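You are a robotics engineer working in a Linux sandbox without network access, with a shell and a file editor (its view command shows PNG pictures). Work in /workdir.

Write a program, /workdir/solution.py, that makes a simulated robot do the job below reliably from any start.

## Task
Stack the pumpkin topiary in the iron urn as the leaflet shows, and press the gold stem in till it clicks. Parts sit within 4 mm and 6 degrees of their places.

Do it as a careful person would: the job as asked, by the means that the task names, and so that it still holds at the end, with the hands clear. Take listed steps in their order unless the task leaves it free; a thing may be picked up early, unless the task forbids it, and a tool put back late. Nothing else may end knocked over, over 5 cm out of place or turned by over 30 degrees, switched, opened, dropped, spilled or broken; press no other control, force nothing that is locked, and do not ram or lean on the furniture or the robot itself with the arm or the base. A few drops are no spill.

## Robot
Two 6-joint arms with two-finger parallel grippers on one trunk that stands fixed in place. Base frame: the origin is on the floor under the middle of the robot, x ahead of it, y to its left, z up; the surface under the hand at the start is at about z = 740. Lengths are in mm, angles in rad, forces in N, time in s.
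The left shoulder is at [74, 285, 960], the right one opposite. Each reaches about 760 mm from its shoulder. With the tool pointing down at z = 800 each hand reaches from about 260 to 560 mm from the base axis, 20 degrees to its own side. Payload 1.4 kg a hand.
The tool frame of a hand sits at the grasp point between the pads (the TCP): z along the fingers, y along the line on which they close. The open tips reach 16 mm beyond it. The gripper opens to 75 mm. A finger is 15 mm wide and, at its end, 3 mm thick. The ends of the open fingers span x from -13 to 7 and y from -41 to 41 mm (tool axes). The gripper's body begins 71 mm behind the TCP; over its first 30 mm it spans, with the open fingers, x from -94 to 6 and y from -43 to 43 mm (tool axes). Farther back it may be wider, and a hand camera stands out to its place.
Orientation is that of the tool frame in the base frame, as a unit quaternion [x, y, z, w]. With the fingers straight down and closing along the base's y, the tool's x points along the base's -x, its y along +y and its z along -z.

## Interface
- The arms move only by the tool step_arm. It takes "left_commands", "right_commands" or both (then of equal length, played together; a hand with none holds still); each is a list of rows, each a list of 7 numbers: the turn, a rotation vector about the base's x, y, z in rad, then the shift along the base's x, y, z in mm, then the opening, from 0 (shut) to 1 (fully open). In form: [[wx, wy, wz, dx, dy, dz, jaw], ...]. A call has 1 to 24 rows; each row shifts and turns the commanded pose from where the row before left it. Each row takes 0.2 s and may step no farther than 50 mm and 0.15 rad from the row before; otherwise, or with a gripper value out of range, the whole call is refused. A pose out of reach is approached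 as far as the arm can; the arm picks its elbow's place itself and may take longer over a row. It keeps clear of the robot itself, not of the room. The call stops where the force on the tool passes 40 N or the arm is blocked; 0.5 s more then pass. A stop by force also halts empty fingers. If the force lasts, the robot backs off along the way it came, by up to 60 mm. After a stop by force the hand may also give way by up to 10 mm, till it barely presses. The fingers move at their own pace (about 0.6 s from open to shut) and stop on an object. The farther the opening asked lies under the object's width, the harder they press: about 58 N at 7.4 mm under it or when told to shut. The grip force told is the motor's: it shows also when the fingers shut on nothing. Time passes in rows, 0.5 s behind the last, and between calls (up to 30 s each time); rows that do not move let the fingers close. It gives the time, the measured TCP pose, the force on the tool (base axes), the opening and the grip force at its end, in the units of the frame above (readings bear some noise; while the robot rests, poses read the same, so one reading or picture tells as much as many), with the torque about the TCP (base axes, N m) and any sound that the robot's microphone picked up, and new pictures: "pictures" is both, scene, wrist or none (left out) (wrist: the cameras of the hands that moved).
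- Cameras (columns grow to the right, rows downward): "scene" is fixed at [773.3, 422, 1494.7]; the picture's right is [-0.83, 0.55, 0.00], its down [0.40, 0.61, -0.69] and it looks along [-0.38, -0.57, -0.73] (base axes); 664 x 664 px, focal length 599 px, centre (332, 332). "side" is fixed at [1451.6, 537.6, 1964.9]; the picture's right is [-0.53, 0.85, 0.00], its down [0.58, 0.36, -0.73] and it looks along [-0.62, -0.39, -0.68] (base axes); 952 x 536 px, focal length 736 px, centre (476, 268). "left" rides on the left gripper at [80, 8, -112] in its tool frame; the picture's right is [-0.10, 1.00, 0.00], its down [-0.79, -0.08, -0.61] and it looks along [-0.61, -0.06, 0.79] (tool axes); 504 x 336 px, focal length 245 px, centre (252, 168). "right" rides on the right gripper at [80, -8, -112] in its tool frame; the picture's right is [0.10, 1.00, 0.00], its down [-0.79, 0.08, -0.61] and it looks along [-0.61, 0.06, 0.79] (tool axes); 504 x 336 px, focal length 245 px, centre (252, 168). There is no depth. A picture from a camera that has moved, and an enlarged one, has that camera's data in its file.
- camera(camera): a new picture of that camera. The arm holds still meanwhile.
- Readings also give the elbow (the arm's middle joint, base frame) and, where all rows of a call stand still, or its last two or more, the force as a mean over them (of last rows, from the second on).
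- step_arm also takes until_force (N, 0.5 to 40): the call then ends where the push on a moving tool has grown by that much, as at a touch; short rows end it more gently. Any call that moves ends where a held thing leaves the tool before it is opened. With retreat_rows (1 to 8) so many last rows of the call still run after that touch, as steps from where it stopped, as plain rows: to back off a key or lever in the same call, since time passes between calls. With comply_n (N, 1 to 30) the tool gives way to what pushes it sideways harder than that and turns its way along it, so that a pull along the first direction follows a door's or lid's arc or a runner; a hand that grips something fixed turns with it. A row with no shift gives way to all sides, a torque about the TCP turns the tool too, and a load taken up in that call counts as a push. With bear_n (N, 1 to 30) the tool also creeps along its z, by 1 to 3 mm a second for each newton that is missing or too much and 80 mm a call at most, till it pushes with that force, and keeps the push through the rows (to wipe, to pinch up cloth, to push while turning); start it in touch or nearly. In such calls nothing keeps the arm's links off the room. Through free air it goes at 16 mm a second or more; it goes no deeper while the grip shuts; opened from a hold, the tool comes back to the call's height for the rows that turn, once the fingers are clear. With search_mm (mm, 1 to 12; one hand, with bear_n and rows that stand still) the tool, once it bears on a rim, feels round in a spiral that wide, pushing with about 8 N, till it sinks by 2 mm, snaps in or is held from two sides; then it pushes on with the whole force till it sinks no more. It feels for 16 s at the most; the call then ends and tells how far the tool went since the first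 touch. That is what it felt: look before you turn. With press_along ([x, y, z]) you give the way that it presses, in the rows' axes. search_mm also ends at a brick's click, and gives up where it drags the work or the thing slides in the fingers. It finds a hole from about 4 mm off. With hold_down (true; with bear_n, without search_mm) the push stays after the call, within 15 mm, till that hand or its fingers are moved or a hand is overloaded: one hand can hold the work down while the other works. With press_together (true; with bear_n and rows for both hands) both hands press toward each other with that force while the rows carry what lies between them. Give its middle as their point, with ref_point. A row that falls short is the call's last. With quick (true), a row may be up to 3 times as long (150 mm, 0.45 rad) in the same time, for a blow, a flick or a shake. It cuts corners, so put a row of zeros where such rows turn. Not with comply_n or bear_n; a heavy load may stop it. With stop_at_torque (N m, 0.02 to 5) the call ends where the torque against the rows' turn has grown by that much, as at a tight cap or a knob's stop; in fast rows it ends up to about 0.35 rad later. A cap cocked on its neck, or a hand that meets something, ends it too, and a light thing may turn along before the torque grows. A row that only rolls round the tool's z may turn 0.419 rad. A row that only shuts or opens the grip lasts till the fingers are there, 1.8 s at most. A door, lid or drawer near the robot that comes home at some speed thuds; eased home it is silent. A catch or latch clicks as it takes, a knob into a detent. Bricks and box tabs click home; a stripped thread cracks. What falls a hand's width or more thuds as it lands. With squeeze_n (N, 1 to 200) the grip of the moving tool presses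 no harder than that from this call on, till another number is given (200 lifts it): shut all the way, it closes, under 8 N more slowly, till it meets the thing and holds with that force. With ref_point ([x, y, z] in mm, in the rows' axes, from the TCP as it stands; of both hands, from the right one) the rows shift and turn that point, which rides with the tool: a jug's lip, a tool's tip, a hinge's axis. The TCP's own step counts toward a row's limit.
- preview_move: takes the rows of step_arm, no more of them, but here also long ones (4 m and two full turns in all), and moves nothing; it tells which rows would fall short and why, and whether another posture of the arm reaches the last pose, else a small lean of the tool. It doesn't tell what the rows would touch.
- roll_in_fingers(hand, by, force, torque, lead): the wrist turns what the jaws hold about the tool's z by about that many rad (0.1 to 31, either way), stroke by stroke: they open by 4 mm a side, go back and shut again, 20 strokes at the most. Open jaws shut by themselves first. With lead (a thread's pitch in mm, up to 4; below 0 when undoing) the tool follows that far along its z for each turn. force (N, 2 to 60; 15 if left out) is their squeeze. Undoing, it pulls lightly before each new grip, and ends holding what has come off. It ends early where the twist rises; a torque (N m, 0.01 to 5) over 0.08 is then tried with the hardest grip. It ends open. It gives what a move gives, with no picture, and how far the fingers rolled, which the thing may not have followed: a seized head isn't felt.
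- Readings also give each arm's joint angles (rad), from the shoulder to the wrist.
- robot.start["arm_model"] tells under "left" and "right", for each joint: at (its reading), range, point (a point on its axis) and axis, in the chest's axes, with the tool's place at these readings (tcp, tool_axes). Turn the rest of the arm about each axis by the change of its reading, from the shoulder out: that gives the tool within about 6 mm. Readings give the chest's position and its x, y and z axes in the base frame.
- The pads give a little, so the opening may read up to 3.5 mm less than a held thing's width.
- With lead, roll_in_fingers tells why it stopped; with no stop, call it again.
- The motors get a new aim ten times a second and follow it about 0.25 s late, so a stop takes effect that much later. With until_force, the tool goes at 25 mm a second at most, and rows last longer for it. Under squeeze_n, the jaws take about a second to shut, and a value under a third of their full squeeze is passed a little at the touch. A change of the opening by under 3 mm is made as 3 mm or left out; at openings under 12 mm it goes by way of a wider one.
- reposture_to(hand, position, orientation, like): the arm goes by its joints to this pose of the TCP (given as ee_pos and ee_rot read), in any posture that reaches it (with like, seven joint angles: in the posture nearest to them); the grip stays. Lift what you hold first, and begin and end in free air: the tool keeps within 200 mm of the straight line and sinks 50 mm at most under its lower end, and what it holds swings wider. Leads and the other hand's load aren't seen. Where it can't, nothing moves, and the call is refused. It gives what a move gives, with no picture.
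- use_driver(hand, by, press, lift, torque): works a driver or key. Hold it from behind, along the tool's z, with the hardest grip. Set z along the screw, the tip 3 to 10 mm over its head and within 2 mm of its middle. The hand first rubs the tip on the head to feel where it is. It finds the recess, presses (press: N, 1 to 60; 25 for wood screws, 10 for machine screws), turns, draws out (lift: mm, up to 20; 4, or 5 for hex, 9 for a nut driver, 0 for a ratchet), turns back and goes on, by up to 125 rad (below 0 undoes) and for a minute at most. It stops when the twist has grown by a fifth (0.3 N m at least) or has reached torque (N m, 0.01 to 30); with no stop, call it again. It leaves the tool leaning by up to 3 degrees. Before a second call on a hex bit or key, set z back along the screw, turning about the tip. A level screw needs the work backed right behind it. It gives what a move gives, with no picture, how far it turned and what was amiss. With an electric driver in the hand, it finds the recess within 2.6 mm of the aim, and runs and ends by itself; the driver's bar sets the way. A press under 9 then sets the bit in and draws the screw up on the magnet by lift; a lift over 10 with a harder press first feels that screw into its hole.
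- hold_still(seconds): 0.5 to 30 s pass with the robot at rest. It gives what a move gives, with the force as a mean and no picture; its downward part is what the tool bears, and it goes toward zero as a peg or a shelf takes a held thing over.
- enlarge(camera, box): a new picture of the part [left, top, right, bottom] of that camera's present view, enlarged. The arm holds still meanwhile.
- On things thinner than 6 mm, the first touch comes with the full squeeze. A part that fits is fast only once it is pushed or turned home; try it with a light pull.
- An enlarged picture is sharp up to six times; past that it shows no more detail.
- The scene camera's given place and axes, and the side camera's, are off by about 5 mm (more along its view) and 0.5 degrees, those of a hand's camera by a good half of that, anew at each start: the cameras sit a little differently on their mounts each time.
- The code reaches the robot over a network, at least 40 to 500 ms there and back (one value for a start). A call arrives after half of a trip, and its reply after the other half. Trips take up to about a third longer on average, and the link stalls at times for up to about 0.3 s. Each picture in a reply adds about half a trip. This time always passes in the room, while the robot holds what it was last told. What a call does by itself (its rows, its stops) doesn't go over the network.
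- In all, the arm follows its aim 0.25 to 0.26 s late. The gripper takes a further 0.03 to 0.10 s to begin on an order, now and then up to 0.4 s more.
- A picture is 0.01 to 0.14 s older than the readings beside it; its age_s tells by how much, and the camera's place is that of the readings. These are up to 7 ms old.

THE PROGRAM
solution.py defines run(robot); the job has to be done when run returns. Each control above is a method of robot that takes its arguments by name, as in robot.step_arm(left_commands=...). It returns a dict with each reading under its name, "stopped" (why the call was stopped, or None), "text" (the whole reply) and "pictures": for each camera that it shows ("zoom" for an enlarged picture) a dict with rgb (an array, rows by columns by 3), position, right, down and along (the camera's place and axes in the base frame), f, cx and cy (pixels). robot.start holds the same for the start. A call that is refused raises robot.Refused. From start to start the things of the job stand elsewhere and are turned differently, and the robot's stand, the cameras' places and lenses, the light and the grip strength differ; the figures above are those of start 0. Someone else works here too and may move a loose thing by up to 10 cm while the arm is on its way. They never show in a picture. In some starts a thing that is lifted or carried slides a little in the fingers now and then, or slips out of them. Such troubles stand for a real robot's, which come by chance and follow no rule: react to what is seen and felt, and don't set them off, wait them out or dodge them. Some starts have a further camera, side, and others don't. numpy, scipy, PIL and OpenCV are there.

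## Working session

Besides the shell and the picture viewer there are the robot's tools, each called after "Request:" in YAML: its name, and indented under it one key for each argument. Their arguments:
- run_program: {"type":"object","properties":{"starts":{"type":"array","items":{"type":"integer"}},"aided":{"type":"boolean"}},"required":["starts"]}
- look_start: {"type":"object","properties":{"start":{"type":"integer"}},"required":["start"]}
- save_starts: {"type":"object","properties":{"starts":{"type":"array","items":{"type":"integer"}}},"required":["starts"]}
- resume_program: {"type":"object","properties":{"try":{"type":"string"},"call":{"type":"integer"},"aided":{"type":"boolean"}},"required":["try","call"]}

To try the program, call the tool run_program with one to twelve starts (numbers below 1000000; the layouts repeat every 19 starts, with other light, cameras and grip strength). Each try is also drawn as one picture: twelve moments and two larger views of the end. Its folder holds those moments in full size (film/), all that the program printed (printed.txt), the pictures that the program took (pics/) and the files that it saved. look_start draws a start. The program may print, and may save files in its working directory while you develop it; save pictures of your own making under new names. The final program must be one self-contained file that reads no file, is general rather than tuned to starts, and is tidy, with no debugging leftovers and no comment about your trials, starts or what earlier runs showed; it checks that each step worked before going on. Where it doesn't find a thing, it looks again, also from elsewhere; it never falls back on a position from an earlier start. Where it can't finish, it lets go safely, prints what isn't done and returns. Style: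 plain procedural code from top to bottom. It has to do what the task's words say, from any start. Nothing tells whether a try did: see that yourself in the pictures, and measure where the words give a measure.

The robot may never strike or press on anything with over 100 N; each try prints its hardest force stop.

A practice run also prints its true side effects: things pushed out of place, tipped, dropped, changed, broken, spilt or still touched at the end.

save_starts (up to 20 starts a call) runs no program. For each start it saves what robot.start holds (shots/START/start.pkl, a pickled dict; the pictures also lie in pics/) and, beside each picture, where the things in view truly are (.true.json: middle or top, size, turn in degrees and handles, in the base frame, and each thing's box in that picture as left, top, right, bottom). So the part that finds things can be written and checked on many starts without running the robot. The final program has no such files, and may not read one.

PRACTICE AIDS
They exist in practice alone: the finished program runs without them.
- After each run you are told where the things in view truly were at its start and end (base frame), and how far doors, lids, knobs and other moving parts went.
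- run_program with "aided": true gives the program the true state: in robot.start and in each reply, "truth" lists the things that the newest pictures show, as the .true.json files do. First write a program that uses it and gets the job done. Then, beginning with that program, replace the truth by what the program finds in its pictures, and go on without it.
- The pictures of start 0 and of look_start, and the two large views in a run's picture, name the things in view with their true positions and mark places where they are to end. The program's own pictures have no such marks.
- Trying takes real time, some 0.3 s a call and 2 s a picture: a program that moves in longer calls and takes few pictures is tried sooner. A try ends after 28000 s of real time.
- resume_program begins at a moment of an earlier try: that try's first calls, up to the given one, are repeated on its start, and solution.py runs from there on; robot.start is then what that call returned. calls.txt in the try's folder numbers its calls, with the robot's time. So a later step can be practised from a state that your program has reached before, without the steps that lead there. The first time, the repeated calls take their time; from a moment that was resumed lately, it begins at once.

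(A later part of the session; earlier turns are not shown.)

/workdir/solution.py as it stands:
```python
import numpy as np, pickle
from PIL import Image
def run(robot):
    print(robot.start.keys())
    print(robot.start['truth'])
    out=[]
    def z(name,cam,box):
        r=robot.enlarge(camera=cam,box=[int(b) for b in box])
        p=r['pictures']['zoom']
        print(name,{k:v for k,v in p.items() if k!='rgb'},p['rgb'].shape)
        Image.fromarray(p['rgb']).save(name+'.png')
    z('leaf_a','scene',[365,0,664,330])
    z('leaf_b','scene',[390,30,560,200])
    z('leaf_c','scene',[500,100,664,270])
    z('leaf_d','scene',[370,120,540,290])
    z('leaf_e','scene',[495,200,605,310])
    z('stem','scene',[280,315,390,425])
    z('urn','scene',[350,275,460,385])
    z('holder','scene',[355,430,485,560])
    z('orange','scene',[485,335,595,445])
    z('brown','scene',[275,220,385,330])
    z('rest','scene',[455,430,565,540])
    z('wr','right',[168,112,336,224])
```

Request:
save_starts:
  starts: [1000,2001,3002,4003,5004,6005,7006,8007,9008,10009,123456,234567,345678,456789,567890,678901,789012,890123,901234,999999]

```text
shots/1000: start.pkl, pics/000_scene.true.json, pics/000_right.true.json, pics/000_left.true.json, pics/000_side.true.json
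shots/2001: start.pkl, pics/000_scene.true.json, pics/000_right.true.json, pics/000_left.true.json, pics/000_side.true.json
shots/3002: start.pkl, pics/000_scene.true.json, pics/000_right.true.json, pics/000_left.true.json, pics/000_side.true.json
shots/4003: start.pkl, pics/000_scene.true.json, pics/000_right.true.json, pics/000_left.true.json, pics/000_side.true.json
shots/5004: start.pkl, pics/000_scene.true.json, pics/000_right.true.json, pics/000_left.true.json, pics/000_side.true.json
shots/6005: start.pkl, pics/000_scene.true.json, pics/000_right.true.json, pics/000_left.true.json, pics/000_side.true.json
shots/7006: start.pkl, pics/000_scene.true.json, pics/000_right.true.json, pics/000_left.true.json, pics/000_side.true.json
shots/8007: start.pkl, pics/000_scene.true.json, pics/000_right.true.json, pics/000_left.true.json, pics/000_side.true.json
shots/9008: start.pkl, pics/000_scene.true.json, pics/000_right.true.json, pics/000_left.true.json, pics/000_side.true.json
shots/10009: start.pkl, pics/000_scene.true.json, pics/000_right.true.json, pics/000_left.true.json, pics/000_side.true.json
shots/123456: start.pkl, pics/000_scene.true.json, pics/000_right.true.json, pics/000_left.true.json, pics/000_side.true.json
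shots/234567: start.pkl, pics/000_scene.true.json, pics/000_right.true.json, pics/000_left.true.json, pics/000_side.true.json
shots/345678: start.pkl, pics/000_scene.true.json, pics/000_right.true.json, pics/000_left.true.json, pics/000_side.true.json
shots/456789: start.pkl, pics/000_scene.true.json, pics/000_right.true.json, pics/000_left.true.json, pics/000_side.true.json
shots/567890: start.pkl, pics/000_scene.true.json, pics/000_right.true.json, pics/000_left.true.json, pics/000_side.true.json
shots/678901: start.pkl, pics/000_scene.true.json, pics/000_right.true.json, pics/000_left.true.json, pics/000_side.true.json
shots/789012: start.pkl, pics/000_scene.true.json, pics/000_right.true.json, pics/000_left.true.json, pics/000_side.true.json
shots/890123: start.pkl, pics/000_scene.true.json, pics/000_right.true.json, pics/000_left.true.json, pics/000_side.true.json
shots/901234: start.pkl, pics/000_scene.true.json, pics/000_right.true.json, pics/000_left.true.json, pics/000_side.true.json
shots/999999: start.pkl, pics/000_scene.true.json, pics/000_right.true.json, pics/000_left.true.json, pics/000_side.true.json
```

```bash
cd /workdir; cat > dev/ls2.py <<'E'
import pickle,json,glob,os,numpy as np
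ss=sorted([int(s) for s in os.listdir('shots')],key=lambda s:(s%19,s))
for s in ss:
    if s%19 not in (0,9,14,13): continue
    d=pickle.load(open(f'shots/{s}/start.pkl','rb'))
    th={}
    for f in sorted(glob.glob(f'shots/{s}/pics/*.true.json')):
        for t in json.load(open(f))['things']:
            th[t['name']]=t
    sc=d['pictures']['scene']
    print(s%19,s,len(d['pictures']),'R',d['right_ee_pos'],'scene',sc['position'],sc['f'],'urn',th['iron topiary urn']['centre'],th['iron topiary urn']['yaw'],'or',th['large orange stacking pumpkin']['centre'],th['gold stem']['centre'],th['gold stem']['yaw'])
E
python3 dev/ls2.py
```

```text
0 0 4 R [305.9, -299.1, 1001.7] scene [ 773.3  422.  1494.7] 598.6 urn [346.0, -91.0, 789.0] -66.0 or [398.0, -390.0, 766.0] [348.0, -291.0, 748.0] 70.0
0 19 4 R [397.6, -299.1, 884.6] scene [ 607.3  685.  1840.4] 899.6 urn [346.0, -91.0, 789.0] -66.0 or [398.0, -390.0, 766.0] [348.0, -291.0, 748.0] 70.0
0 3002 4 R [306.2, -299.4, 1000.6] scene [ 680.7  494.8 1474.8] 587.8 urn [346.0, -91.0, 789.0] -66.0 or [398.0, -390.0, 766.0] [348.0, -291.0, 748.0] 70.0
9 9 4 R [283.1, -433.0, 1000.8] scene [-758.2 1575.2 2082.7] 912.2 urn [377.0, 9.0, 789.0] 78.0 or [369.0, -195.0, 766.0] [492.0, -59.0, 748.0] 167.0
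9 28 4 R [282.9, -432.8, 1000.7] scene [ 756.7 -534.1 1649.3] 912.2 urn [377.0, 9.0, 789.0] 78.0 or [369.0, -195.0, 766.0] [491.0, -59.0, 748.0] 167.0
13 13 4 R [398.2, -299.2, 883.7] scene [ -42.5 -298.8 1771. ] 821.4 urn [464.0, 65.0, 789.0] 163.0 or [543.0, -121.0, 766.0] [367.0, 103.0, 748.0] 159.0
13 32 4 R [397.9, -299.1, 883.6] scene [ -94.9 1246.1 1672.6] 881.2 urn [464.0, 65.0, 789.0] 163.0 or [543.0, -121.0, 766.0] [367.0, 103.0, 748.0] 159.0
13 4003 4 R [398.0, -299.2, 883.7] scene [-872.2 1489.3 2333.6] 912.2 urn [464.0, 65.0, 789.0] 163.0 or [543.0, -121.0, 766.0] [367.0, 103.0, 748.0] 159.0
13 123456 4 R [272.8, -6.9, 1002.8] scene [ 706.7 -257.5 1717.5] 697.8 urn [464.0, 65.0, 789.0] 163.0 or [543.0, -121.0, 766.0] [367.0, 103.0, 748.0] 159.0
14 14 4 R [271.2, -454.1, 1001.6] scene [ 671.  -577.7 1591.4] 758.4 urn [407.0, 23.0, 789.0] -61.0 or [744.0, -62.0, 766.0] [637.0, -17.0, 748.0] 145.0
14 33 4 R [269.3, -451.5, 1001.7] scene [ 706.7 -583.7 1565. ] 748.3 urn [407.0, 23.0, 789.0] -61.0 or [744.0, -63.0, 766.0] [637.0, -17.0, 748.0] 145.0
14 7006 4 R [269.3, -451.5, 1001.2] scene [ 667.8 -588.3 1582.7] 760.5 urn [407.0, 23.0, 789.0] -61.0 or [744.0, -62.0, 766.0] [637.0, -17.0, 748.0] 145.0
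```

```bash
cd /workdir; mkdir -p src exp; cat > src/kin0.py <<'E'
import numpy as np, pickle, time
import cv2
from scipy.spatial.transform import Rotation
np.set_printoptions(precision=2,suppress=True,linewidth=200)
SIDE={'left':1.0,'right':-1.0}
def turn(v): return Rotation.from_rotvec(v).as_matrix()
def rotvec(R): return Rotation.from_matrix(R).as_rotvec()
def pose(R=np.eye(3),p=(0,0,0)):
    T=np.eye(4);T[:3,:3]=R;T[:3,3]=p;return T
def inv(T): return pose(T[:3,:3].T,-T[:3,:3].T@T[:3,3])
def rx(a): c,s=np.cos(a),np.sin(a);return np.array([[1,0,0],[0,c,-s],[0,s,c]])
def ry(a): c,s=np.cos(a),np.sin(a);return np.array([[c,0,s],[0,1,0],[-s,0,c]])
def rz(a): c,s=np.cos(a),np.sin(a);return np.array([[c,-s,0],[s,c,0],[0,0,1]])
DOWN=np.diag([-1.,1,-1])
def joints(r,h):
    q=np.array(r[h+'_joint angles'])[[0,1,3,4,5,6]]
    q[4]-=np.pi/2
    return q*np.array([-SIDE[h],1,1,1,SIDE[h],SIDE[h]])
def frames(h,q):
    steps=[pose(rz(q[0]),(60,300*SIDE[h],960)),pose(ry(q[1]),(20,0,0)),pose(ry(q[2]-np.pi/2),(0,0,264)),pose(ry(q[3]-np.pi/2),(245,0,60)),pose(rx(q[4]),(0,0,-74)),pose(rz(q[5])),pose(DOWN,(-44,0,-166.3))]
    out=[];T=np.eye(4)
    for s in steps:
        T=T@s;out.append(T)
    return out
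def fk(h,q): return frames(h,q)[-1]
LO=np.array([-2.58,-1.535,0.26,-1.535,-1.535,-2.059]);HI=np.array([2.58,2.059,3.054,1.535,1.535,2.059])
def ik(h,T):
    R=T[:3,:3]@DOWN
    w=T[:3,3]+R@[44,0,166.3]-[60,300*SIDE[h],960]
    q1=np.arctan2(w[1],w[0])
    L=rz(-q1)@R
    pitch=np.arctan2(L[0,2],L[2,2]); q5=-np.arcsin(np.clip(L[1,2],-1,1)); q6=np.arctan2(L[1,0],L[1,1])
    x=np.hypot(w[0],w[1])-20+74*np.sin(pitch); z=w[2]+74*np.cos(pitch)
    fore=np.hypot(245,60)
    c=(x*x+z*z-264**2-fore**2)/(2*264*fore)
    if abs(c)>1: return None
    b=np.arccos(c); q2=np.arctan2(x,z)-np.arctan2(fore*np.sin(b),264+fore*c); q3=b+np.arctan2(60,245)
    q=np.array([q1,q2,q3,pitch+np.pi-q2-q3,q5,q6])
    return q if np.all(q>LO) and np.all(q<HI) else None
def tool(p,heading,tilt): return pose(rz(heading)@ry(-tilt)@DOWN,p)
def read(r,h): return pose(Rotation.from_quat(r[h+'_ee_rot']).as_matrix(),r[h+'_ee_pos'])
def diff(A,B): return np.r_[B[:3,3]-A[:3,3],np.degrees(rotvec(B[:3,:3]@A[:3,:3].T))]
def rows_to(A,B,jaw,mm=40,rad=0.12):
    w=rotvec(B[:3,:3]@A[:3,:3].T);d=B[:3,3]-A[:3,3]
    n=max(1,int(np.ceil(max(np.linalg.norm(w)/rad,np.linalg.norm(d)/mm))))
    return [[*map(float,w/n),*map(float,d/n),float(jaw)]]*n
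def radial(h,p): return np.arctan2(p[1]-300*SIDE[h],p[0]-60)
E
cat > dev/t1.py <<'E'
exec(open('src/kin0.py').read())
for s in [0,1,13]:
    d=pickle.load(open(f'shots/{s}/start.pkl','rb'))
    for h in SIDE:
        q=joints(d,h);print(diff(fk(h,q),read(d,h)),q,ik(h,read(d,h)))
E
python3 dev/t1.py
cat > exp/e1.py <<'E'
def run(robot):
    r=robot.start;log=[]
    h='right'
    cmd=read(r,h)
    def step(rows,tag,**kw):
        r=robot.step_arm(**{h+'_commands':rows},**kw)
        print(tag,'t',r['time'],'err',diff(cmd,read(r,h)),'F',r[h+'_ft_force'],'fk',np.abs(diff(fk(h,joints(r,h)),read(r,h))).max().round(2),r['stopped'])
        return r
    def go(T,tag,**kw):
        nonlocal cmd
        rows=rows_to(cmd,T,1);cmd=T
        return step(rows,tag,**kw)
    for i in range(2): r=step([[0,0,0,0,0,0,1]]*2,'still')
    p=np.array([430,-100,950.])
    r=go(tool(p,radial(h,p),0.5),'go')
    print(r['text'])
    for i in range(3): r=step([[0,0,0,0,0,0,1]]*2,'still')
    for ax in range(3):
        for sg in [1]*8+[-1]*14+[1]*6:
            T=cmd.copy();T[ax,3]+=sg*1.0
            r=go(T,'ax%d %d'%(ax,sg))
    for k in range(3):
        for d in ([30,0,0],[0,30,0],[0,0,30],[-30,0,0],[0,-30,0],[0,0,-30]):
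            T=cmd.copy();T[:3,3]+=d
            if k==0: r=go(T,str(d))
            else:
                rows=rows_to(cmd,T,1,mm=[0,10,2][k]);cmd=T;r=step(rows,str(d))
    print(robot.preview_move(right_commands=[[0,0,0,400,0,0,1]])['text'])
E
cat src/kin0.py exp/e1.py > solution.py
```

```text
[ 0.18  0.14  0.3   0.07 -0.03 -0.11] [-0.83  0.42  1.21  1.5  -0.01  0.82] [-0.83  0.43  1.21  1.5  -0.01  0.82]
[ 0.03  0.23  0.04  0.07 -0.02  0.17] [0.   0.07 1.67 1.4  0.   0.  ] [0.   0.07 1.67 1.4  0.01 0.01]
[ 0.15 -0.29  0.13 -0.09 -0.1  -0.05] [-0.49  0.19  1.53  1.44  0.01  0.49] [-0.49  0.19  1.53  1.44  0.01  0.49]
[ 0.03  0.05  0.14  0.12 -0.05  0.  ] [-0.5   0.09  1.66  1.39 -0.01  0.49] [-0.5   0.09  1.65  1.39 -0.01  0.49]
[-0.07  0.19  0.21 -0.02 -0.05  0.  ] [-0.14  0.05  1.68  1.42  0.    0.14] [-0.14  0.05  1.68  1.42  0.    0.14]
[-0.23 -0.01 -0.13  0.01  0.04  0.11] [-0.    0.47  1.63  1.04  0.01  0.  ] [-0.    0.47  1.63  1.04  0.01  0.  ]
```

Request:
run_program:
  starts: [4]
  aided: true

```text
start 4: the program ran to its end; ended at 112 s after 109 calls; force stops 0; side effects: none; picture: runs/005_start4/film.png
truly, at the start (base frame, mm): iron topiary urn middle [317.0, 115.0, 789.0], turned 155.0 degrees; dowel middle [333.0, -25.0, 769.0], turned -81.0 degrees; red leaf collar middle [354.0, 313.0, 747.0], turned 44.0 degrees; large orange stacking pumpkin middle [482.0, -148.0, 766.0], turned -75.0 degrees; dowel middle [342.0, -80.0, 769.0], turned -81.0 degrees; yellow leaf collar middle [538.0, 411.0, 747.0], turned -66.0 degrees; medium white stacking pumpkin middle [549.0, 104.0, 763.0], turned -57.0 degrees; dowel middle [350.0, -134.0, 769.0], turned -81.0 degrees; brown leaf collar middle [532.0, 256.0, 747.0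], turned -49.0 degrees; small green stacking pumpkin middle [287.0, -214.0, 760.0], turned 114.0 degrees; gold stem middle [609.0, -50.0, 748.0], turned 20.0 degrees; stem rest middle [410.0, -230.0, 748.0], turned -90.0 degrees; dowel holder middle [342.0, -80.0, 751.0], turned -81.0 degrees
truly, at the end (base frame, mm): iron topiary urn middle [317.0, 115.0, 789.0], turned 155.0 degrees; dowel middle [333.0, -25.0, 769.0], turned -81.0 degrees; red leaf collar middle [354.0, 313.0, 747.0], turned 44.0 degrees; large orange stacking pumpkin middle [482.0, -148.0, 766.0], turned -75.0 degrees; dowel middle [342.0, -80.0, 769.0], turned -81.0 degrees; yellow leaf collar middle [538.0, 411.0, 747.0], turned -66.0 degrees; medium white stacking pumpkin middle [549.0, 104.0, 763.0], turned -57.0 degrees; dowel middle [350.0, -134.0, 769.0], turned -81.0 degrees; brown leaf collar middle [532.0, 256.0, 747.0], turned -49.0 degrees; small green stacking pumpkin middle [287.0, -214.0, 760.0], turned 114.0 degrees; gold stem middle [609.0, -50.0, 748.0], turned 20.0 degrees; dowel holder middle [342.0, -80.0, 751.0], turned -81.0 degrees; stem rest middle [410.0, -230.0, 748.0], turned -90.0 degrees
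 F [0.5, 0.5, 0.9] fk 0.3 None
ax2 -1 t 72.8 err [ 0.   -0.1   3.4   0.01 -0.51  0.14] F [-0.5, 0.9, 0.4] fk 0.38 None
ax2 1 t 73.7 err [-0.2   0.3   2.5   0.01 -0.51  0.14] F [-0.6, 0.2, -0.7] fk 0.48 None
ax2 1 t 74.5 err [-0.2   0.    1.5   0.01 -0.51  0.14] F [-0.7, 0.5, -0.1] fk 0.14 None
ax2 1 t 75.3 err [-0.2  -0.2   0.7  -0.02 -0.4   0.14] F [-1.4, -0.4, -0.1] fk 0.34 None
ax2 1 t 76.1 err [-0.4  -0.6  -0.2   0.09 -0.23  0.04] F [-0.8, -1.6, 0.4] fk 0.11 None
ax2 1 t 77.0 err [-0.5   0.2   0.   -0.04 -0.3   0.15] F [-0.5, -0.5, -0.9] fk 0.24 None
ax2 1 t 77.8 err [-0.8  -0.2  -1.   -0.08 -0.16  0.13] F [-0.6, -0.1, -0.6] fk 0.13 None
[30, 0, 0] t 78.6 err [-1.    0.9   0.2   0.04 -0.5   0.03] F [-2.9, -2.1, -0.8] fk 0.64 None
[0, 30, 0] t 79.4 err [-0.3  -0.6   0.    0.01 -0.51  0.14] F [-2.9, -1.9, -1.0] fk 0.18 None
[0, 0, 30] t 80.3 err [-0.8   0.4  -0.7   0.04 -0.39  0.39] F [-1.5, -1.6, -1.0] fk 0.75 None
[-30, 0, 0] t 81.1 err [ 0.7  -0.1  -1.3  -0.05 -0.04  0.38] F [4.1, 2.5, 1.1] fk 0.42 None
[0, -30, 0] t 81.9 err [-0.6   0.5  -1.6  -0.35  0.    0.09] F [1.1, 0.3, -0.3] fk 0.18 None
[0, 0, -30] t 82.8 err [-0.6   0.1   1.9  -0.13 -0.29 -0.01] F [1.2, 1.4, 2.2] fk 0.44 None
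[30, 0, 0] t 84.0 err [-1.9   1.    0.9  -0.12 -0.43  0.12] F [-2.7, -0.6, -1.6] fk 0.14 None
[0, 30, 0] t 85.3 err [-1.   -0.8   1.3   0.09 -0.49  0.27] F [-2.7, -2.2, -1.4] fk 0.38 None
[0, 0, 30] t 86.5 err [-0.6  -0.6  -0.4   0.06 -0.38  0.28] F [-1.0, -0.2, -0.6] fk 0.09 None
[-30, 0, 0] t 87.7 err [ 0.3   0.   -1.2  -0.19  0.04  0.36] F [2.0, 1.6, 1.4] fk 0.18 None
[0, -30, 0] t 89.0 err [-1.    1.5  -1.   -0.38  0.14  0.07] F [1.8, 0.2, 0.1] fk 0.5 None
[0, 0, -30] t 90.2 err [-0.7   0.6   1.6  -0.13 -0.29 -0.01] F [0.9, 0.3, 1.0] fk 0.58 None
[30, 0, 0] t 93.8 err [-0.7   0.8   0.8  -0.07 -0.53  0.  ] F [-1.3, -0.2, -1.3] fk 0.42 None
[0, 30, 0] t 97.5 err [ 0.1  -1.1   0.9   0.09 -0.49  0.27] F [-1.0, -0.4, -0.1] fk 0.63 None
[0, 0, 30] t 101.1 err [-1.   -0.1  -1.4   0.01 -0.17  0.29] F [0.1, -0.1, -1.1] fk 0.36 None
[-30, 0, 0] t 104.7 err [ 0.3   0.2  -1.6  -0.21  0.15  0.37] F [0.8, 0.5, 0.2] fk 0.61 None
[0, -30, 0] t 108.3 err [-0.4   1.   -1.5  -0.33  0.03 -0.05] F [1.6, 1.2, -0.9] fk 0.09 None
[0, 0, -30] t 112.0 err [-1.3   0.3   1.   -0.16 -0.18 -0.  ] F [0.9, 0.5, 0.9] fk 0.54 None
right hand would fall short: row 1 (row 1: the arm can't take that pose from this posture; short by 244.0 mm and 0.0 rad; no clear posture reaches the last pose from here)
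```

```bash
cd /workdir; head -75 runs/005_start4/printed.txt | cut -c1-110
```

```text
still t 1.0 err [ 0.2   0.2   0.   -0.11  0.    0.11] F [-0.4, 0.0, 1.0] fk 0.47 None
still t 2.0 err [ 0.2   0.2   0.   -0.11  0.    0.11] F [-0.4, 0.6, 0.3] fk 0.47 None
go t 4.5 err [-3.2  -2.1   0.1  -0.08 -0.05  0.03] F [-3.7, -2.3, -0.4] fk 0.49 None
time: 4.5
left_ee_pos: [306.2, 248.2, 1002.5]
left_ee_rot: [0.0, 1.0, -0.002, -0.001]
left_ft_force: [-0.2, -0.3, 0.3]
left_ft_torque: [-0.03, 0.01, 0.04]
left_opening: 75.0
left_grip_force: 0.1
left_joint angles: [0.175, 0.089, 0.0, 1.642, 1.41, 1.567, 0.175]
left_elbow: [103.0, 292.1, 1223.2]
right_ee_pos: [426.8, -102.1, 950.1]
right_ee_rot: [-0.238, 0.939, 0.06, 0.24]
right_ft_force: [-3.7, -2.3, -0.4]
right_ft_torque: [0.0, 0.0, -0.01]
right_opening: 75.0
right_grip_force: 0.1
right_joint angles: [0.494, 0.271, 0.0, 1.669, 0.703, 1.571, -0.003]
right_elbow: [140.0, -256.9, 1213.9]
right joints allow a turn about the tool's z of: [2.094, -2.094]
chest position: [-0.0, -0.1, 960.2]
chest axes: [[1.0, 0.0, 0.0], [0.0, 1.0, 0.0], [0.0, 0.0, 1.0]]
still t 5.5 err [-2.8  -0.7   1.1   0.   -0.03  0.16] F [-1.6, -1.0, -0.7] fk 0.25 None
still t 6.5 err [-2.8  -0.7   1.1   0.   -0.03  0.16] F [-0.9, -0.4, 0.1] fk 0.25 None
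still t 7.6 err [-2.8  -0.7   1.1   0.03 -0.13  0.16] F [-0.5, -1.4, -0.2] fk 0.25 None
ax0 1 t 8.4 err [-2.7  -0.1   0.4   0.   -0.03  0.16] F [-0.9, 0.0, 0.0] fk 0.42 None
ax0 1 t 9.2 err [-2.1  -0.8   0.5   0.   -0.03  0.16] F [-3.2, -1.3, -1.1] fk 0.23 None
ax0 1 t 10.1 err [-2.8   0.6   0.9   0.14 -0.11  0.19] F [-1.5, -0.2, -1.6] fk 0.64 None
ax0 1 t 10.9 err [-2.6   0.6   0.3   0.06 -0.13  0.05] F [-0.5, -1.0, 0.1] fk 0.6 None
ax0 1 t 11.8 err [-1.9   1.1   1.    0.12 -0.37  0.06] F [-1.3, -1.2, -0.4] fk 0.38 None
ax0 1 t 12.6 err [-1.8   1.3   0.9   0.12 -0.37  0.06] F [-0.9, -0.2, 0.1] fk 0.58 None
ax0 1 t 13.4 err [-1.9   1.4   0.7   0.12 -0.37  0.06] F [-1.0, -0.2, 0.5] fk 0.33 None
ax0 1 t 14.3 err [-1.6   1.9   0.6   0.12 -0.37  0.06] F [-2.2, -1.8, -0.8] fk 0.07 None
ax0 -1 t 15.1 err [-0.4   1.6   1.2   0.15 -0.48  0.06] F [1.0, 0.7, 0.5] fk 0.42 None
ax0 -1 t 15.9 err [ 0.4   2.    1.2   0.09 -0.38  0.17] F [-0.1, 0.9, 0.1] fk 0.42 None
ax0 -1 t 16.8 err [ 0.7   1.7   0.8   0.09 -0.38  0.17] F [0.6, 0.7, 0.0] fk 0.49 None
ax0 -1 t 17.6 err [ 0.4   1.4  -0.8  -0.1  -0.05  0.14] F [0.5, 0.5, 0.5] fk 0.22 None
ax0 -1 t 18.5 err [ 0.    1.1  -1.1  -0.13 -0.06  0.24] F [2.4, 0.2, 1.7] fk 0.11 None
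ax0 -1 t 19.3 err [-0.2   0.7  -0.8  -0.13 -0.06  0.24] F [0.0, -0.2, -0.9] fk 0.49 None
ax0 -1 t 20.1 err [ 0.3   0.3  -1.4  -0.16  0.05  0.25] F [0.6, 1.0, 0.0] fk 0.58 None
ax0 -1 t 21.0 err [-0.2   0.   -2.   -0.19  0.16  0.26] F [1.7, 0.1, 0.5] fk 0.41 None
ax0 -1 t 21.8 err [-0.3  -0.4  -1.7  -0.19  0.16  0.26] F [0.1, -0.4, 0.7] fk 0.48 None
ax0 -1 t 22.6 err [ 0.3  -0.1  -1.4  -0.16  0.05  0.25] F [1.1, 0.6, 0.6] fk 0.47 None
ax0 -1 t 23.5 err [-0.1  -0.9  -2.   -0.19  0.16  0.26] F [0.1, 0.6, 1.3] fk 0.34 None
ax0 -1 t 24.3 err [ 0.7  -0.7  -1.6  -0.19  0.16  0.26] F [0.9, 0.6, 0.7] fk 0.48 None
ax0 -1 t 25.1 err [-0.1  -0.3  -1.1  -0.19  0.16  0.26] F [2.0, 0.1, 0.4] fk 0.49 None
ax0 -1 t 25.9 err [ 0.7   0.   -1.1  -0.19  0.16  0.26] F [0.3, -0.3, 0.0] fk 0.55 None
ax0 1 t 26.8 err [-0.3   0.   -1.1  -0.19  0.16  0.26] F [1.5, 0.8, -0.1] fk 0.55 None
ax0 1 t 27.6 err [-1.2  -0.1  -1.5  -0.19  0.16  0.26] F [0.2, 0.1, 0.2] fk 0.36 None
ax0 1 t 28.4 err [-1.8  -0.5  -1.4  -0.13  0.05  0.14] F [-1.5, -1.6, -0.6] fk 0.83 None
ax0 1 t 29.3 err [-2.7  -0.6  -1.4  -0.13  0.05  0.14] F [-1.2, -0.3, -0.6] fk 0.3 None
ax0 1 t 30.1 err [-2.   -0.2  -0.4  -0.1  -0.05  0.14] F [0.2, -0.5, 0.0] fk 0.2 None
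ax0 1 t 30.9 err [-2.6   0.3  -0.1   0.03 -0.13  0.16] F [-2.0, -2.0, -1.0] fk 0.46 None
ax1 1 t 31.8 err [-1.5  -0.3   0.4   0.06 -0.27  0.18] F [-0.7, -0.5, -1.1] fk 0.38 None
ax1 1 t 32.6 err [-1.   -0.1   0.5   0.06 -0.27  0.18] F [-0.8, -1.4, 0.1] fk 0.13 None
ax1 1 t 33.4 err [-1.2  -0.6   0.5   0.06 -0.27  0.18] F [-0.9, -0.2, -0.2] fk 0.08 None
ax1 1 t 34.2 err [-1.   -0.7   0.8   0.04 -0.28  0.29] F [-1.8, 0.1, -0.5] fk 0.34 None
ax1 1 t 35.1 err [-0.9  -0.8   0.    0.04 -0.28  0.29] F [-0.7, -0.1, -1.4] fk 0.6 None
ax1 1 t 35.9 err [-0.4  -0.5   0.6   0.06 -0.38  0.28] F [-1.3, -0.1, 0.0] fk 0.26 None
ax1 1 t 36.8 err [-1.   -0.6   0.7   0.06 -0.38  0.28] F [-1.5, -1.4, -0.7] fk 0.38 None
ax1 1 t 37.6 err [-1.3  -0.8   1.    0.06 -0.38  0.28] F [-0.5, -0.3, 1.6] fk 0.55 None
ax1 -1 t 38.5 err [-0.6  -1.    1.3   0.09 -0.38  0.17] F [1.9, 0.8, 0.9] fk 0.71 None
ax1 -1 t 39.4 err [-0.7   0.3   1.1   0.09 -0.38  0.17] F [-0.1, -0.9, -0.7] fk 0.47 None
ax1 -1 t 40.2 err [-0.5   0.8   1.2   0.09 -0.38  0.17] F [1.2, -0.2, 0.3] fk 0.48 None
ax1 -1 t 41.0 err [-0.3   1.5   1.1   0.09 -0.38  0.17] F [0.3, -0.3, 0.6] fk 0.54 None
ax1 -1 t 41.8 err [-0.7   1.7   0.4   0.06 -0.27  0.18] F [1.0, 0.6, 0.3] fk 0.51 None
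ax1 -1 t 42.7 err [ 0.1   1.4   0.1  -0.02 -0.26  0.02] F [0.4, 0.5, 0.8] fk 0.29 None
ax1 -1 t 43.5 err [-0.4   1.1  -1.1  -0.18 -0.07  0.  ] F [0.1, 2.0, 0.6] fk 0.16 None
ax1 -1 t 44.3 err [-0.7   1.2  -1.7  -0.33  0.03 -0.05] F [0.9, 0.5, 0.4] fk 0.14 None
ax1 -1 t 45.4 err [-0.8   1.4  -1.5  -0.33  0.03 -0.05] F [0.6, 0.4, 0.1] fk 0.38 None
ax1 -1 t 46.2 err [-1.3   0.9  -2.4  -0.35  0.14 -0.04] F [1.7, 0.7, 0.4] fk 0.2 None
ax1 -1 t 47.0 err [-1.2   0.8  -2.3  -0.38  0.14  0.07] F [-2.4, -1.0, -0.8] fk 0.24 None
ax1 -1 t 47.9 err [-0.5   0.7  -2.2  -0.35  0.14 -0.04] F [0.7, 0.7, 0.0] fk 0.62 None
ax1 -1 t 48.7 err [-1.    1.   -1.9  -0.35  0.14 -0.04] F [-0.2, 0.6, -0.1] fk 0.33 None
```

```bash
cd /workdir; cat > src/dev0.py <<'E'
LOG=[]
def project(pic,P):
    d=np.atleast_2d(P)-pic['position']
    z=d@pic['along']
    return np.c_[pic['cx']+pic['f']*(d@pic['right'])/z,pic['cy']+pic['f']*(d@pic['down'])/z],z
def zoom(robot,cam,pic,P,size,tag,state=None):
    (u,v),z=project(pic,P)[0][0],project(pic,P)[1][0]
    H,W=pic['rgb'].shape[:2]
    hh=max(H/12,size*pic['f']/z/2);hh=min(hh,H/2);hw=hh*W/H
    u=np.clip(u,hw,W-hw);v=np.clip(v,hh,H-hh)
    r=robot.enlarge(camera=cam,box=[int(u-hw),int(v-hh),int(u+hw),int(v+hh)])
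    LOG.append(dict(tag=tag,cam=cam,pic=r['pictures']['zoom'],state=state,truth=r.get('truth')))
    return r
def strip(r): return {k:v for k,v in r.items() if k not in('pictures','text')}
class Arm:
    def __init__(s,robot,h): s.robot=robot;s.h=h;s.cmd=read(robot.start,h);s.jaw=1.0;s.r=robot.start
    def go(s,T,jaw=None,still=1,mm=40,rad=0.12,**kw):
        if jaw is not None: s.jaw=jaw
        rows=rows_to(s.cmd,T,s.jaw,mm,rad)+[[0,0,0,0,0,0,s.jaw]]*still;s.cmd=T.copy()
        while rows:
            k=kw if len(rows)<=24 else {a:b for a,b in kw.items() if a!='pictures'}
            s.r=s.robot.step_arm(**{s.h+'_commands':rows[:24]},**k);rows=rows[24:]
            if s.r['stopped']: print('STOP',s.r['stopped']);s.cmd=read(s.r,s.h);break
        return s.r
    def now(s): return read(s.r,s.h)
def short(n):
    for k in ['urn','holder','dowel','red','yellow','brown','orange','white','green','rest','stem','leaflet']:
        if k in n.split(): return k
E
cat > exp/e2.py <<'E'
def run(robot):
    r=robot.start;truth=r['truth'];t0=time.time()
    LOG.append(dict(tag='start',state=strip(r),truth=truth))
    for t in truth:
        k=short(t['name'])
        if k in('dowel','leaflet'): continue
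        zoom(robot,'scene',r['pictures']['scene'],t['centre'],max(t['size'])*1.25,k)
    A={h:Arm(robot,h) for h in SIDE}
    for h in SIDE:
        a=A[h];home=tool([280,400*SIDE[h],1020],0,0.2)
        a.go(home)
    for h in ['right','left']:
        a=A[h];home=a.cmd
        for t in truth:
            k=short(t['name']);c=np.array(t['centre'])
            if k in('leaflet','holder') or (c[1]>40)!=(h=='left') and k!='urn': continue
            for tilt,dh,up,back in [(0.2,0,70,-30),(0.55,0.4,60,-10),(0.85,-0.3,60,40)]:
                hd=radial(h,c)+dh
                p=c+[-back*np.cos(hd),-back*np.sin(hd),0];p[2]=max(t['foot_top_z'][1]+up,870 if tilt>0.8 else 0)
                T=tool(p,hd,tilt)
                if ik(h,T) is None or p[0]>600 and tilt<0.3: continue
                U=a.cmd.copy();U[2,3]=max(U[2,3],900);a.go(U,still=0)
                U=T.copy();U[2,3]=max(U[2,3],900);a.go(U,still=0)
                r=a.go(T,still=2,pictures='wrist')
                pic=r['pictures'][h]
                LOG.append(dict(tag='full',cam=h,pic=pic,state=strip(r),truth=r['truth']))
                zoom(robot,h,pic,c,max(t['size'])+45,k,strip(r))
        U=a.cmd.copy();U[2,3]=950;a.go(U,still=0)
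        a.go(home)
        for jaw in (0.7,0.4,0.13,0,1):
            r=a.go(home,jaw,still=4,pictures='wrist')
            LOG.append(dict(tag='jaw',cam=h,pic=r['pictures'][h],state=strip(r)))
    z=robot.enlarge(camera='left',box=[200,100,260,200])['pictures']['zoom'];print(z['rgb'].shape,z['f'],z['cx'],z['cy'])
    z=robot.enlarge(camera='left',box=[200.5,100,400.25,150])['pictures']['zoom'];print(z['rgb'].shape,z['f'],z['cx'],z['cy'])
    pickle.dump(LOG,open('log.pkl','wb'));print(len(LOG),time.time()-t0)
E
cat src/kin0.py src/dev0.py exp/e2.py > solution.py
```

```text
(no output)
```

Request:
run_program:
  starts: [4,8]
  aided: true

```text
start 4: the program ran to its end; ended at 191 s after 168 calls; force stops 0; side effects: none; picture: runs/006_start4/film.png
truly, at the start (base frame, mm): iron topiary urn middle [317.0, 115.0, 789.0], turned 155.0 degrees; dowel middle [333.0, -25.0, 769.0], turned -81.0 degrees; red leaf collar middle [354.0, 313.0, 747.0], turned 44.0 degrees; large orange stacking pumpkin middle [482.0, -148.0, 766.0], turned -75.0 degrees; dowel middle [342.0, -80.0, 769.0], turned -81.0 degrees; yellow leaf collar middle [538.0, 411.0, 747.0], turned -66.0 degrees; medium white stacking pumpkin middle [549.0, 104.0, 763.0], turned -57.0 degrees; dowel middle [350.0, -134.0, 769.0], turned -81.0 degrees; brown leaf collar middle [532.0, 256.0, 747.0], turned -49.0 degrees; small green stacking pumpkin middle [287.0, -214.0, 760.0], turned 114.0 degrees; gold stem middle [609.0, -50.0, 748.0], turned 20.0 degrees; stem rest middle [410.0, -230.0, 748.0], turned -90.0 degrees; dowel holder middle [342.0, -80.0, 751.0], turned -81.0 degrees
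truly, at the end (base frame, mm): iron topiary urn middle [317.0, 115.0, 789.0], turned 155.0 degrees; dowel middle [333.0, -25.0, 769.0], turned -81.0 degrees; red leaf collar middle [354.0, 313.0, 747.0], turned 44.0 degrees; large orange stacking pumpkin middle [482.0, -148.0, 766.0], turned -75.0 degrees; dowel middle [342.0, -80.0, 769.0], turned -81.0 degrees; yellow leaf collar middle [538.0, 411.0, 747.0], turned -66.0 degrees; medium white stacking pumpkin middle [549.0, 104.0, 763.0], turned -57.0 degrees; dowel middle [350.0, -134.0, 769.0], turned -81.0 degrees; brown leaf collar middle [532.0, 256.0, 747.0], turned -49.0 degrees; small green stacking pumpkin middle [287.0, -214.0, 760.0], turned 114.0 degrees; gold stem middle [609.0, -50.0, 748.0], turned 20.0 degrees; stem rest middle [410.0, -230.0, 748.0], turned -90.0 degrees; dowel holder middle [342.0, -80.0, 751.0], turned -81.0 degrees
(336, 504, 3) 822.9 325.9 228.5
(336, 504, 3) 618.1 130.0 276.5
91 157.33883714675903

start 8: the program ran to its end; ended at 179 s after 168 calls; force stops 0; side effects: none; picture: runs/006_start8/film.png
truly, at the start (base frame, mm): iron topiary urn middle [352.0, 31.0, 789.0], turned 104.0 degrees; dowel middle [324.0, -91.0, 769.0], turned -80.0 degrees; red leaf collar middle [389.0, 205.0, 747.0], turned 67.0 degrees; large orange stacking pumpkin middle [619.0, -150.0, 766.0], turned -87.0 degrees; dowel middle [334.0, -145.0, 769.0], turned -80.0 degrees; yellow leaf collar middle [359.0, 467.0, 747.0], turned 40.0 degrees; medium white stacking pumpkin middle [580.0, 88.0, 763.0], turned -176.0 degrees; dowel middle [344.0, -199.0, 769.0], turned -80.0 degrees; brown leaf collar middle [572.0, 295.0, 747.0], turned -98.0 degrees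; small green stacking pumpkin middle [531.0, 18.0, 760.0], turned 4.0 degrees; gold stem middle [272.0, -117.0, 748.0], turned 88.0 degrees; dowel holder middle [334.0, -145.0, 751.0], turned -80.0 degrees; stem rest middle [410.0, -230.0, 748.0], turned -90.0 degrees
truly, at the end (base frame, mm): iron topiary urn middle [352.0, 31.0, 789.0], turned 104.0 degrees; dowel middle [324.0, -91.0, 769.0], turned -80.0 degrees; red leaf collar middle [395.0, 261.0, 747.0], turned 72.0 degrees; large orange stacking pumpkin middle [619.0, -150.0, 766.0], turned -87.0 degrees; dowel middle [334.0, -145.0, 769.0], turned -80.0 degrees; yellow leaf collar middle [359.0, 467.0, 747.0], turned 40.0 degrees; medium white stacking pumpkin middle [580.0, 88.0, 763.0], turned -176.0 degrees; dowel middle [344.0, -199.0, 769.0], turned -80.0 degrees; brown leaf collar middle [572.0, 295.0, 747.0], turned -98.0 degrees; small green stacking pumpkin middle [531.0, 18.0, 760.0], turned 4.0 degrees; gold stem middle [272.0, -117.0, 748.0], turned 88.0 degrees; stem rest middle [410.0, -230.0, 748.0], turned -90.0 degrees; dowel holder middle [334.0, -145.0, 751.0], turned -80.0 degrees
(336, 504, 3) 822.9 325.9 228.5
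(336, 504, 3) 618.1 130.0 276.5
91 147.07943105697632
```

```bash
cd /workdir; cat > dev/vw.py <<'E'
import pickle,cv2,numpy as np
def mont(ims,cols,w,out,labels=None):
    ims=[cv2.resize(i,(w,int(i.shape[0]*w/i.shape[1])),interpolation=cv2.INTER_AREA if i.shape[1]>w else cv2.INTER_CUBIC) for i in ims]
    if labels:
        ims=[i.copy() for i in ims]
        for i,l in zip(ims,labels): cv2.putText(i,str(l),(3,14),0,0.45,(255,255,0),1)
    h=max(i.shape[0] for i in ims)
    ims=[np.pad(i,((0,h-i.shape[0]),(0,0),(0,0))) for i in ims]
    while len(ims)%cols: ims.append(np.zeros_like(ims[0]))
    cv2.imwrite('/workdir/v/'+out,np.vstack([np.hstack(ims[k:k+cols]) for k in range(0,len(ims),cols)])[:,:,::-1])
E
python3 - <<'E'
import sys;sys.path.insert(0,'dev')
from vw import *
L=pickle.load(open('runs/006_start4/log.pkl','rb'))
idx=[i for i,l in enumerate(L) if l['tag'] not in('start','jaw','full') and l['cam']!='scene']
mont([L[i]['pic']['rgb'] for i in idx],6,300,'a.png',[f"{i} {L[i]['tag']}" for i in idx])
idx=[i for i,l in enumerate(L) if l['tag'] in('jaw',)][:4]+[i for i,l in enumerate(L) if l['tag'] in('full',)][:2]
mont([L[i]['pic']['rgb'] for i in idx],3,504,'b.png',[f"{i} {L[i]['tag']}" for i in idx])
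E
```

```text
(no output)
```

View /workdir/v/a.png

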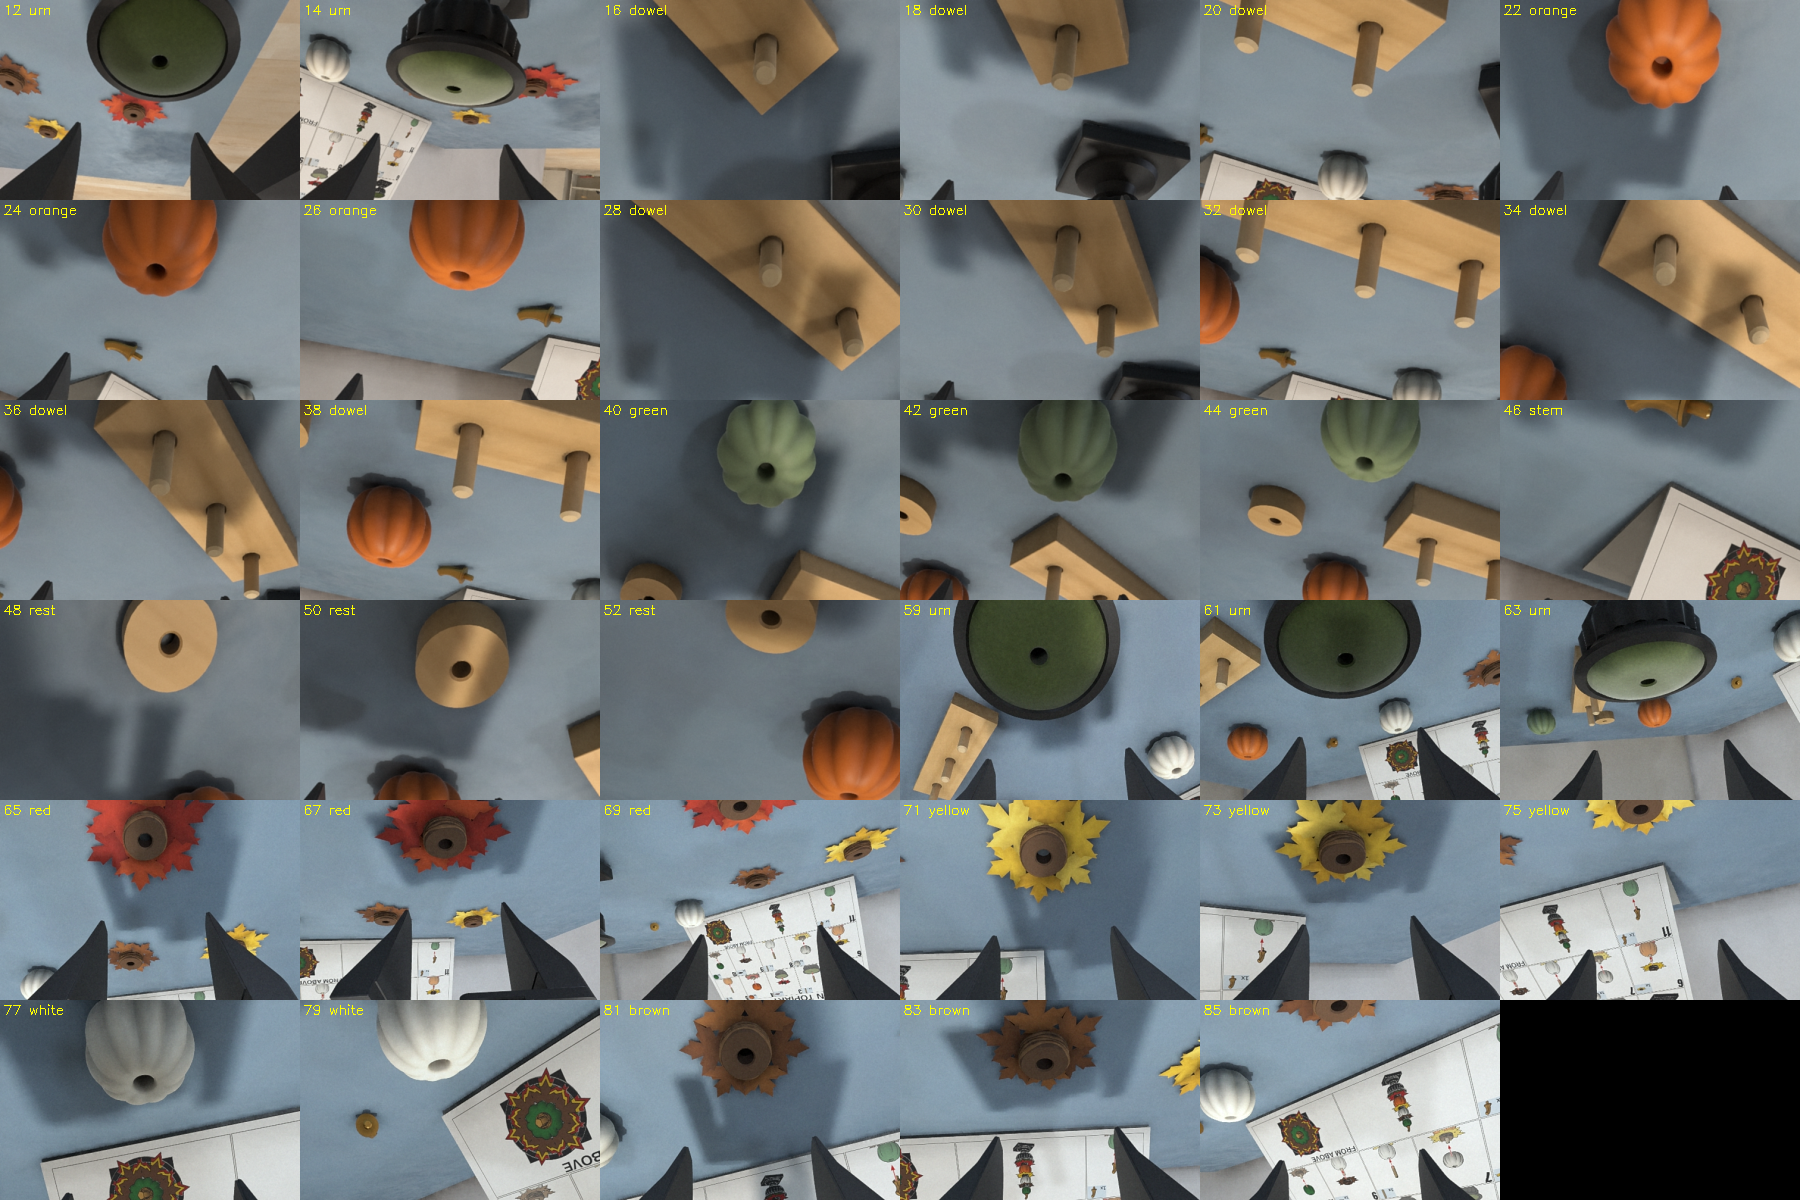

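View /workdir/v/b.png

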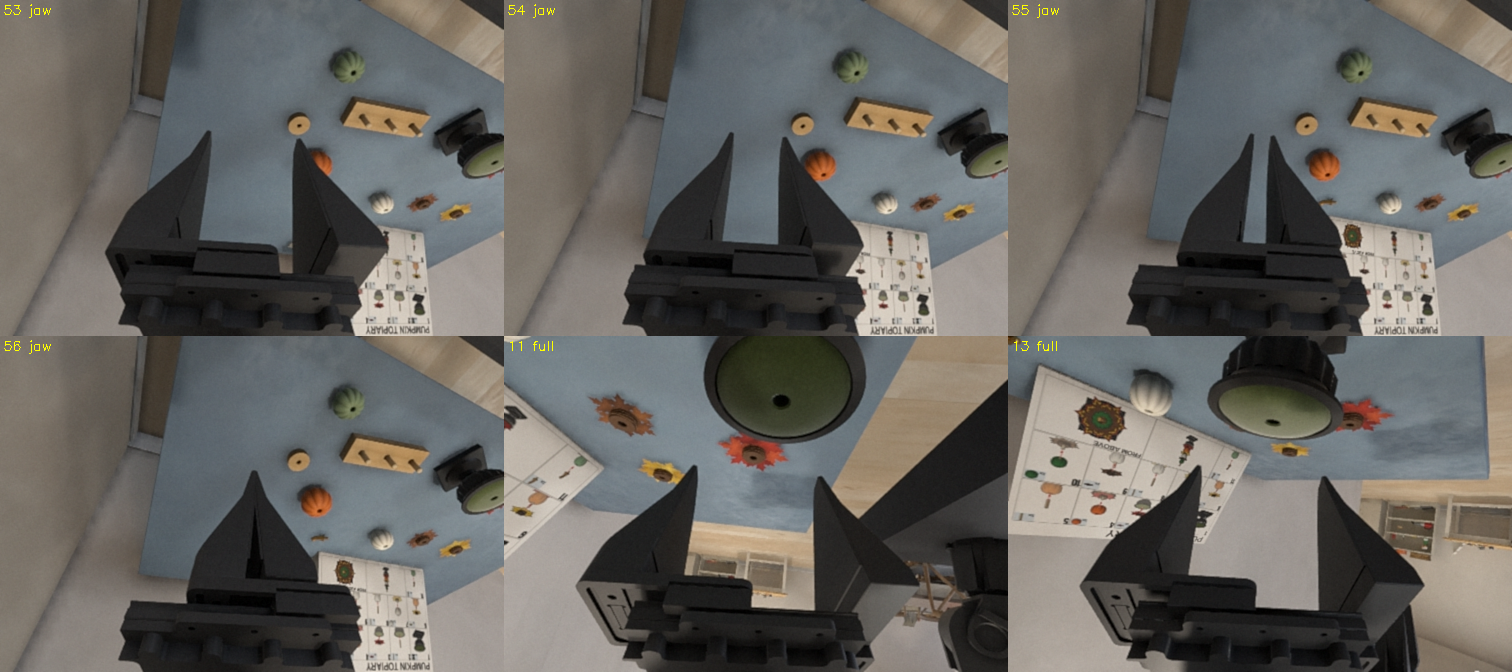

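```bash
cd /workdir; python3 - <<'E'
import sys;sys.path.insert(0,'dev')
from vw import *
L=pickle.load(open('runs/006_start8/log.pkl','rb'))
L4=pickle.load(open('runs/006_start4/log.pkl','rb'))
ls=[l for l in L if l.get('cam')=='scene' and l['tag'] in('urn','yellow','white')]+[l for l in L4 if l.get('cam')=='scene' and l['tag'] in('red','stem','green')]
mont([l['pic']['rgb'] for l in ls],3,600,'a.png')
E
```

```text
(no output)
```

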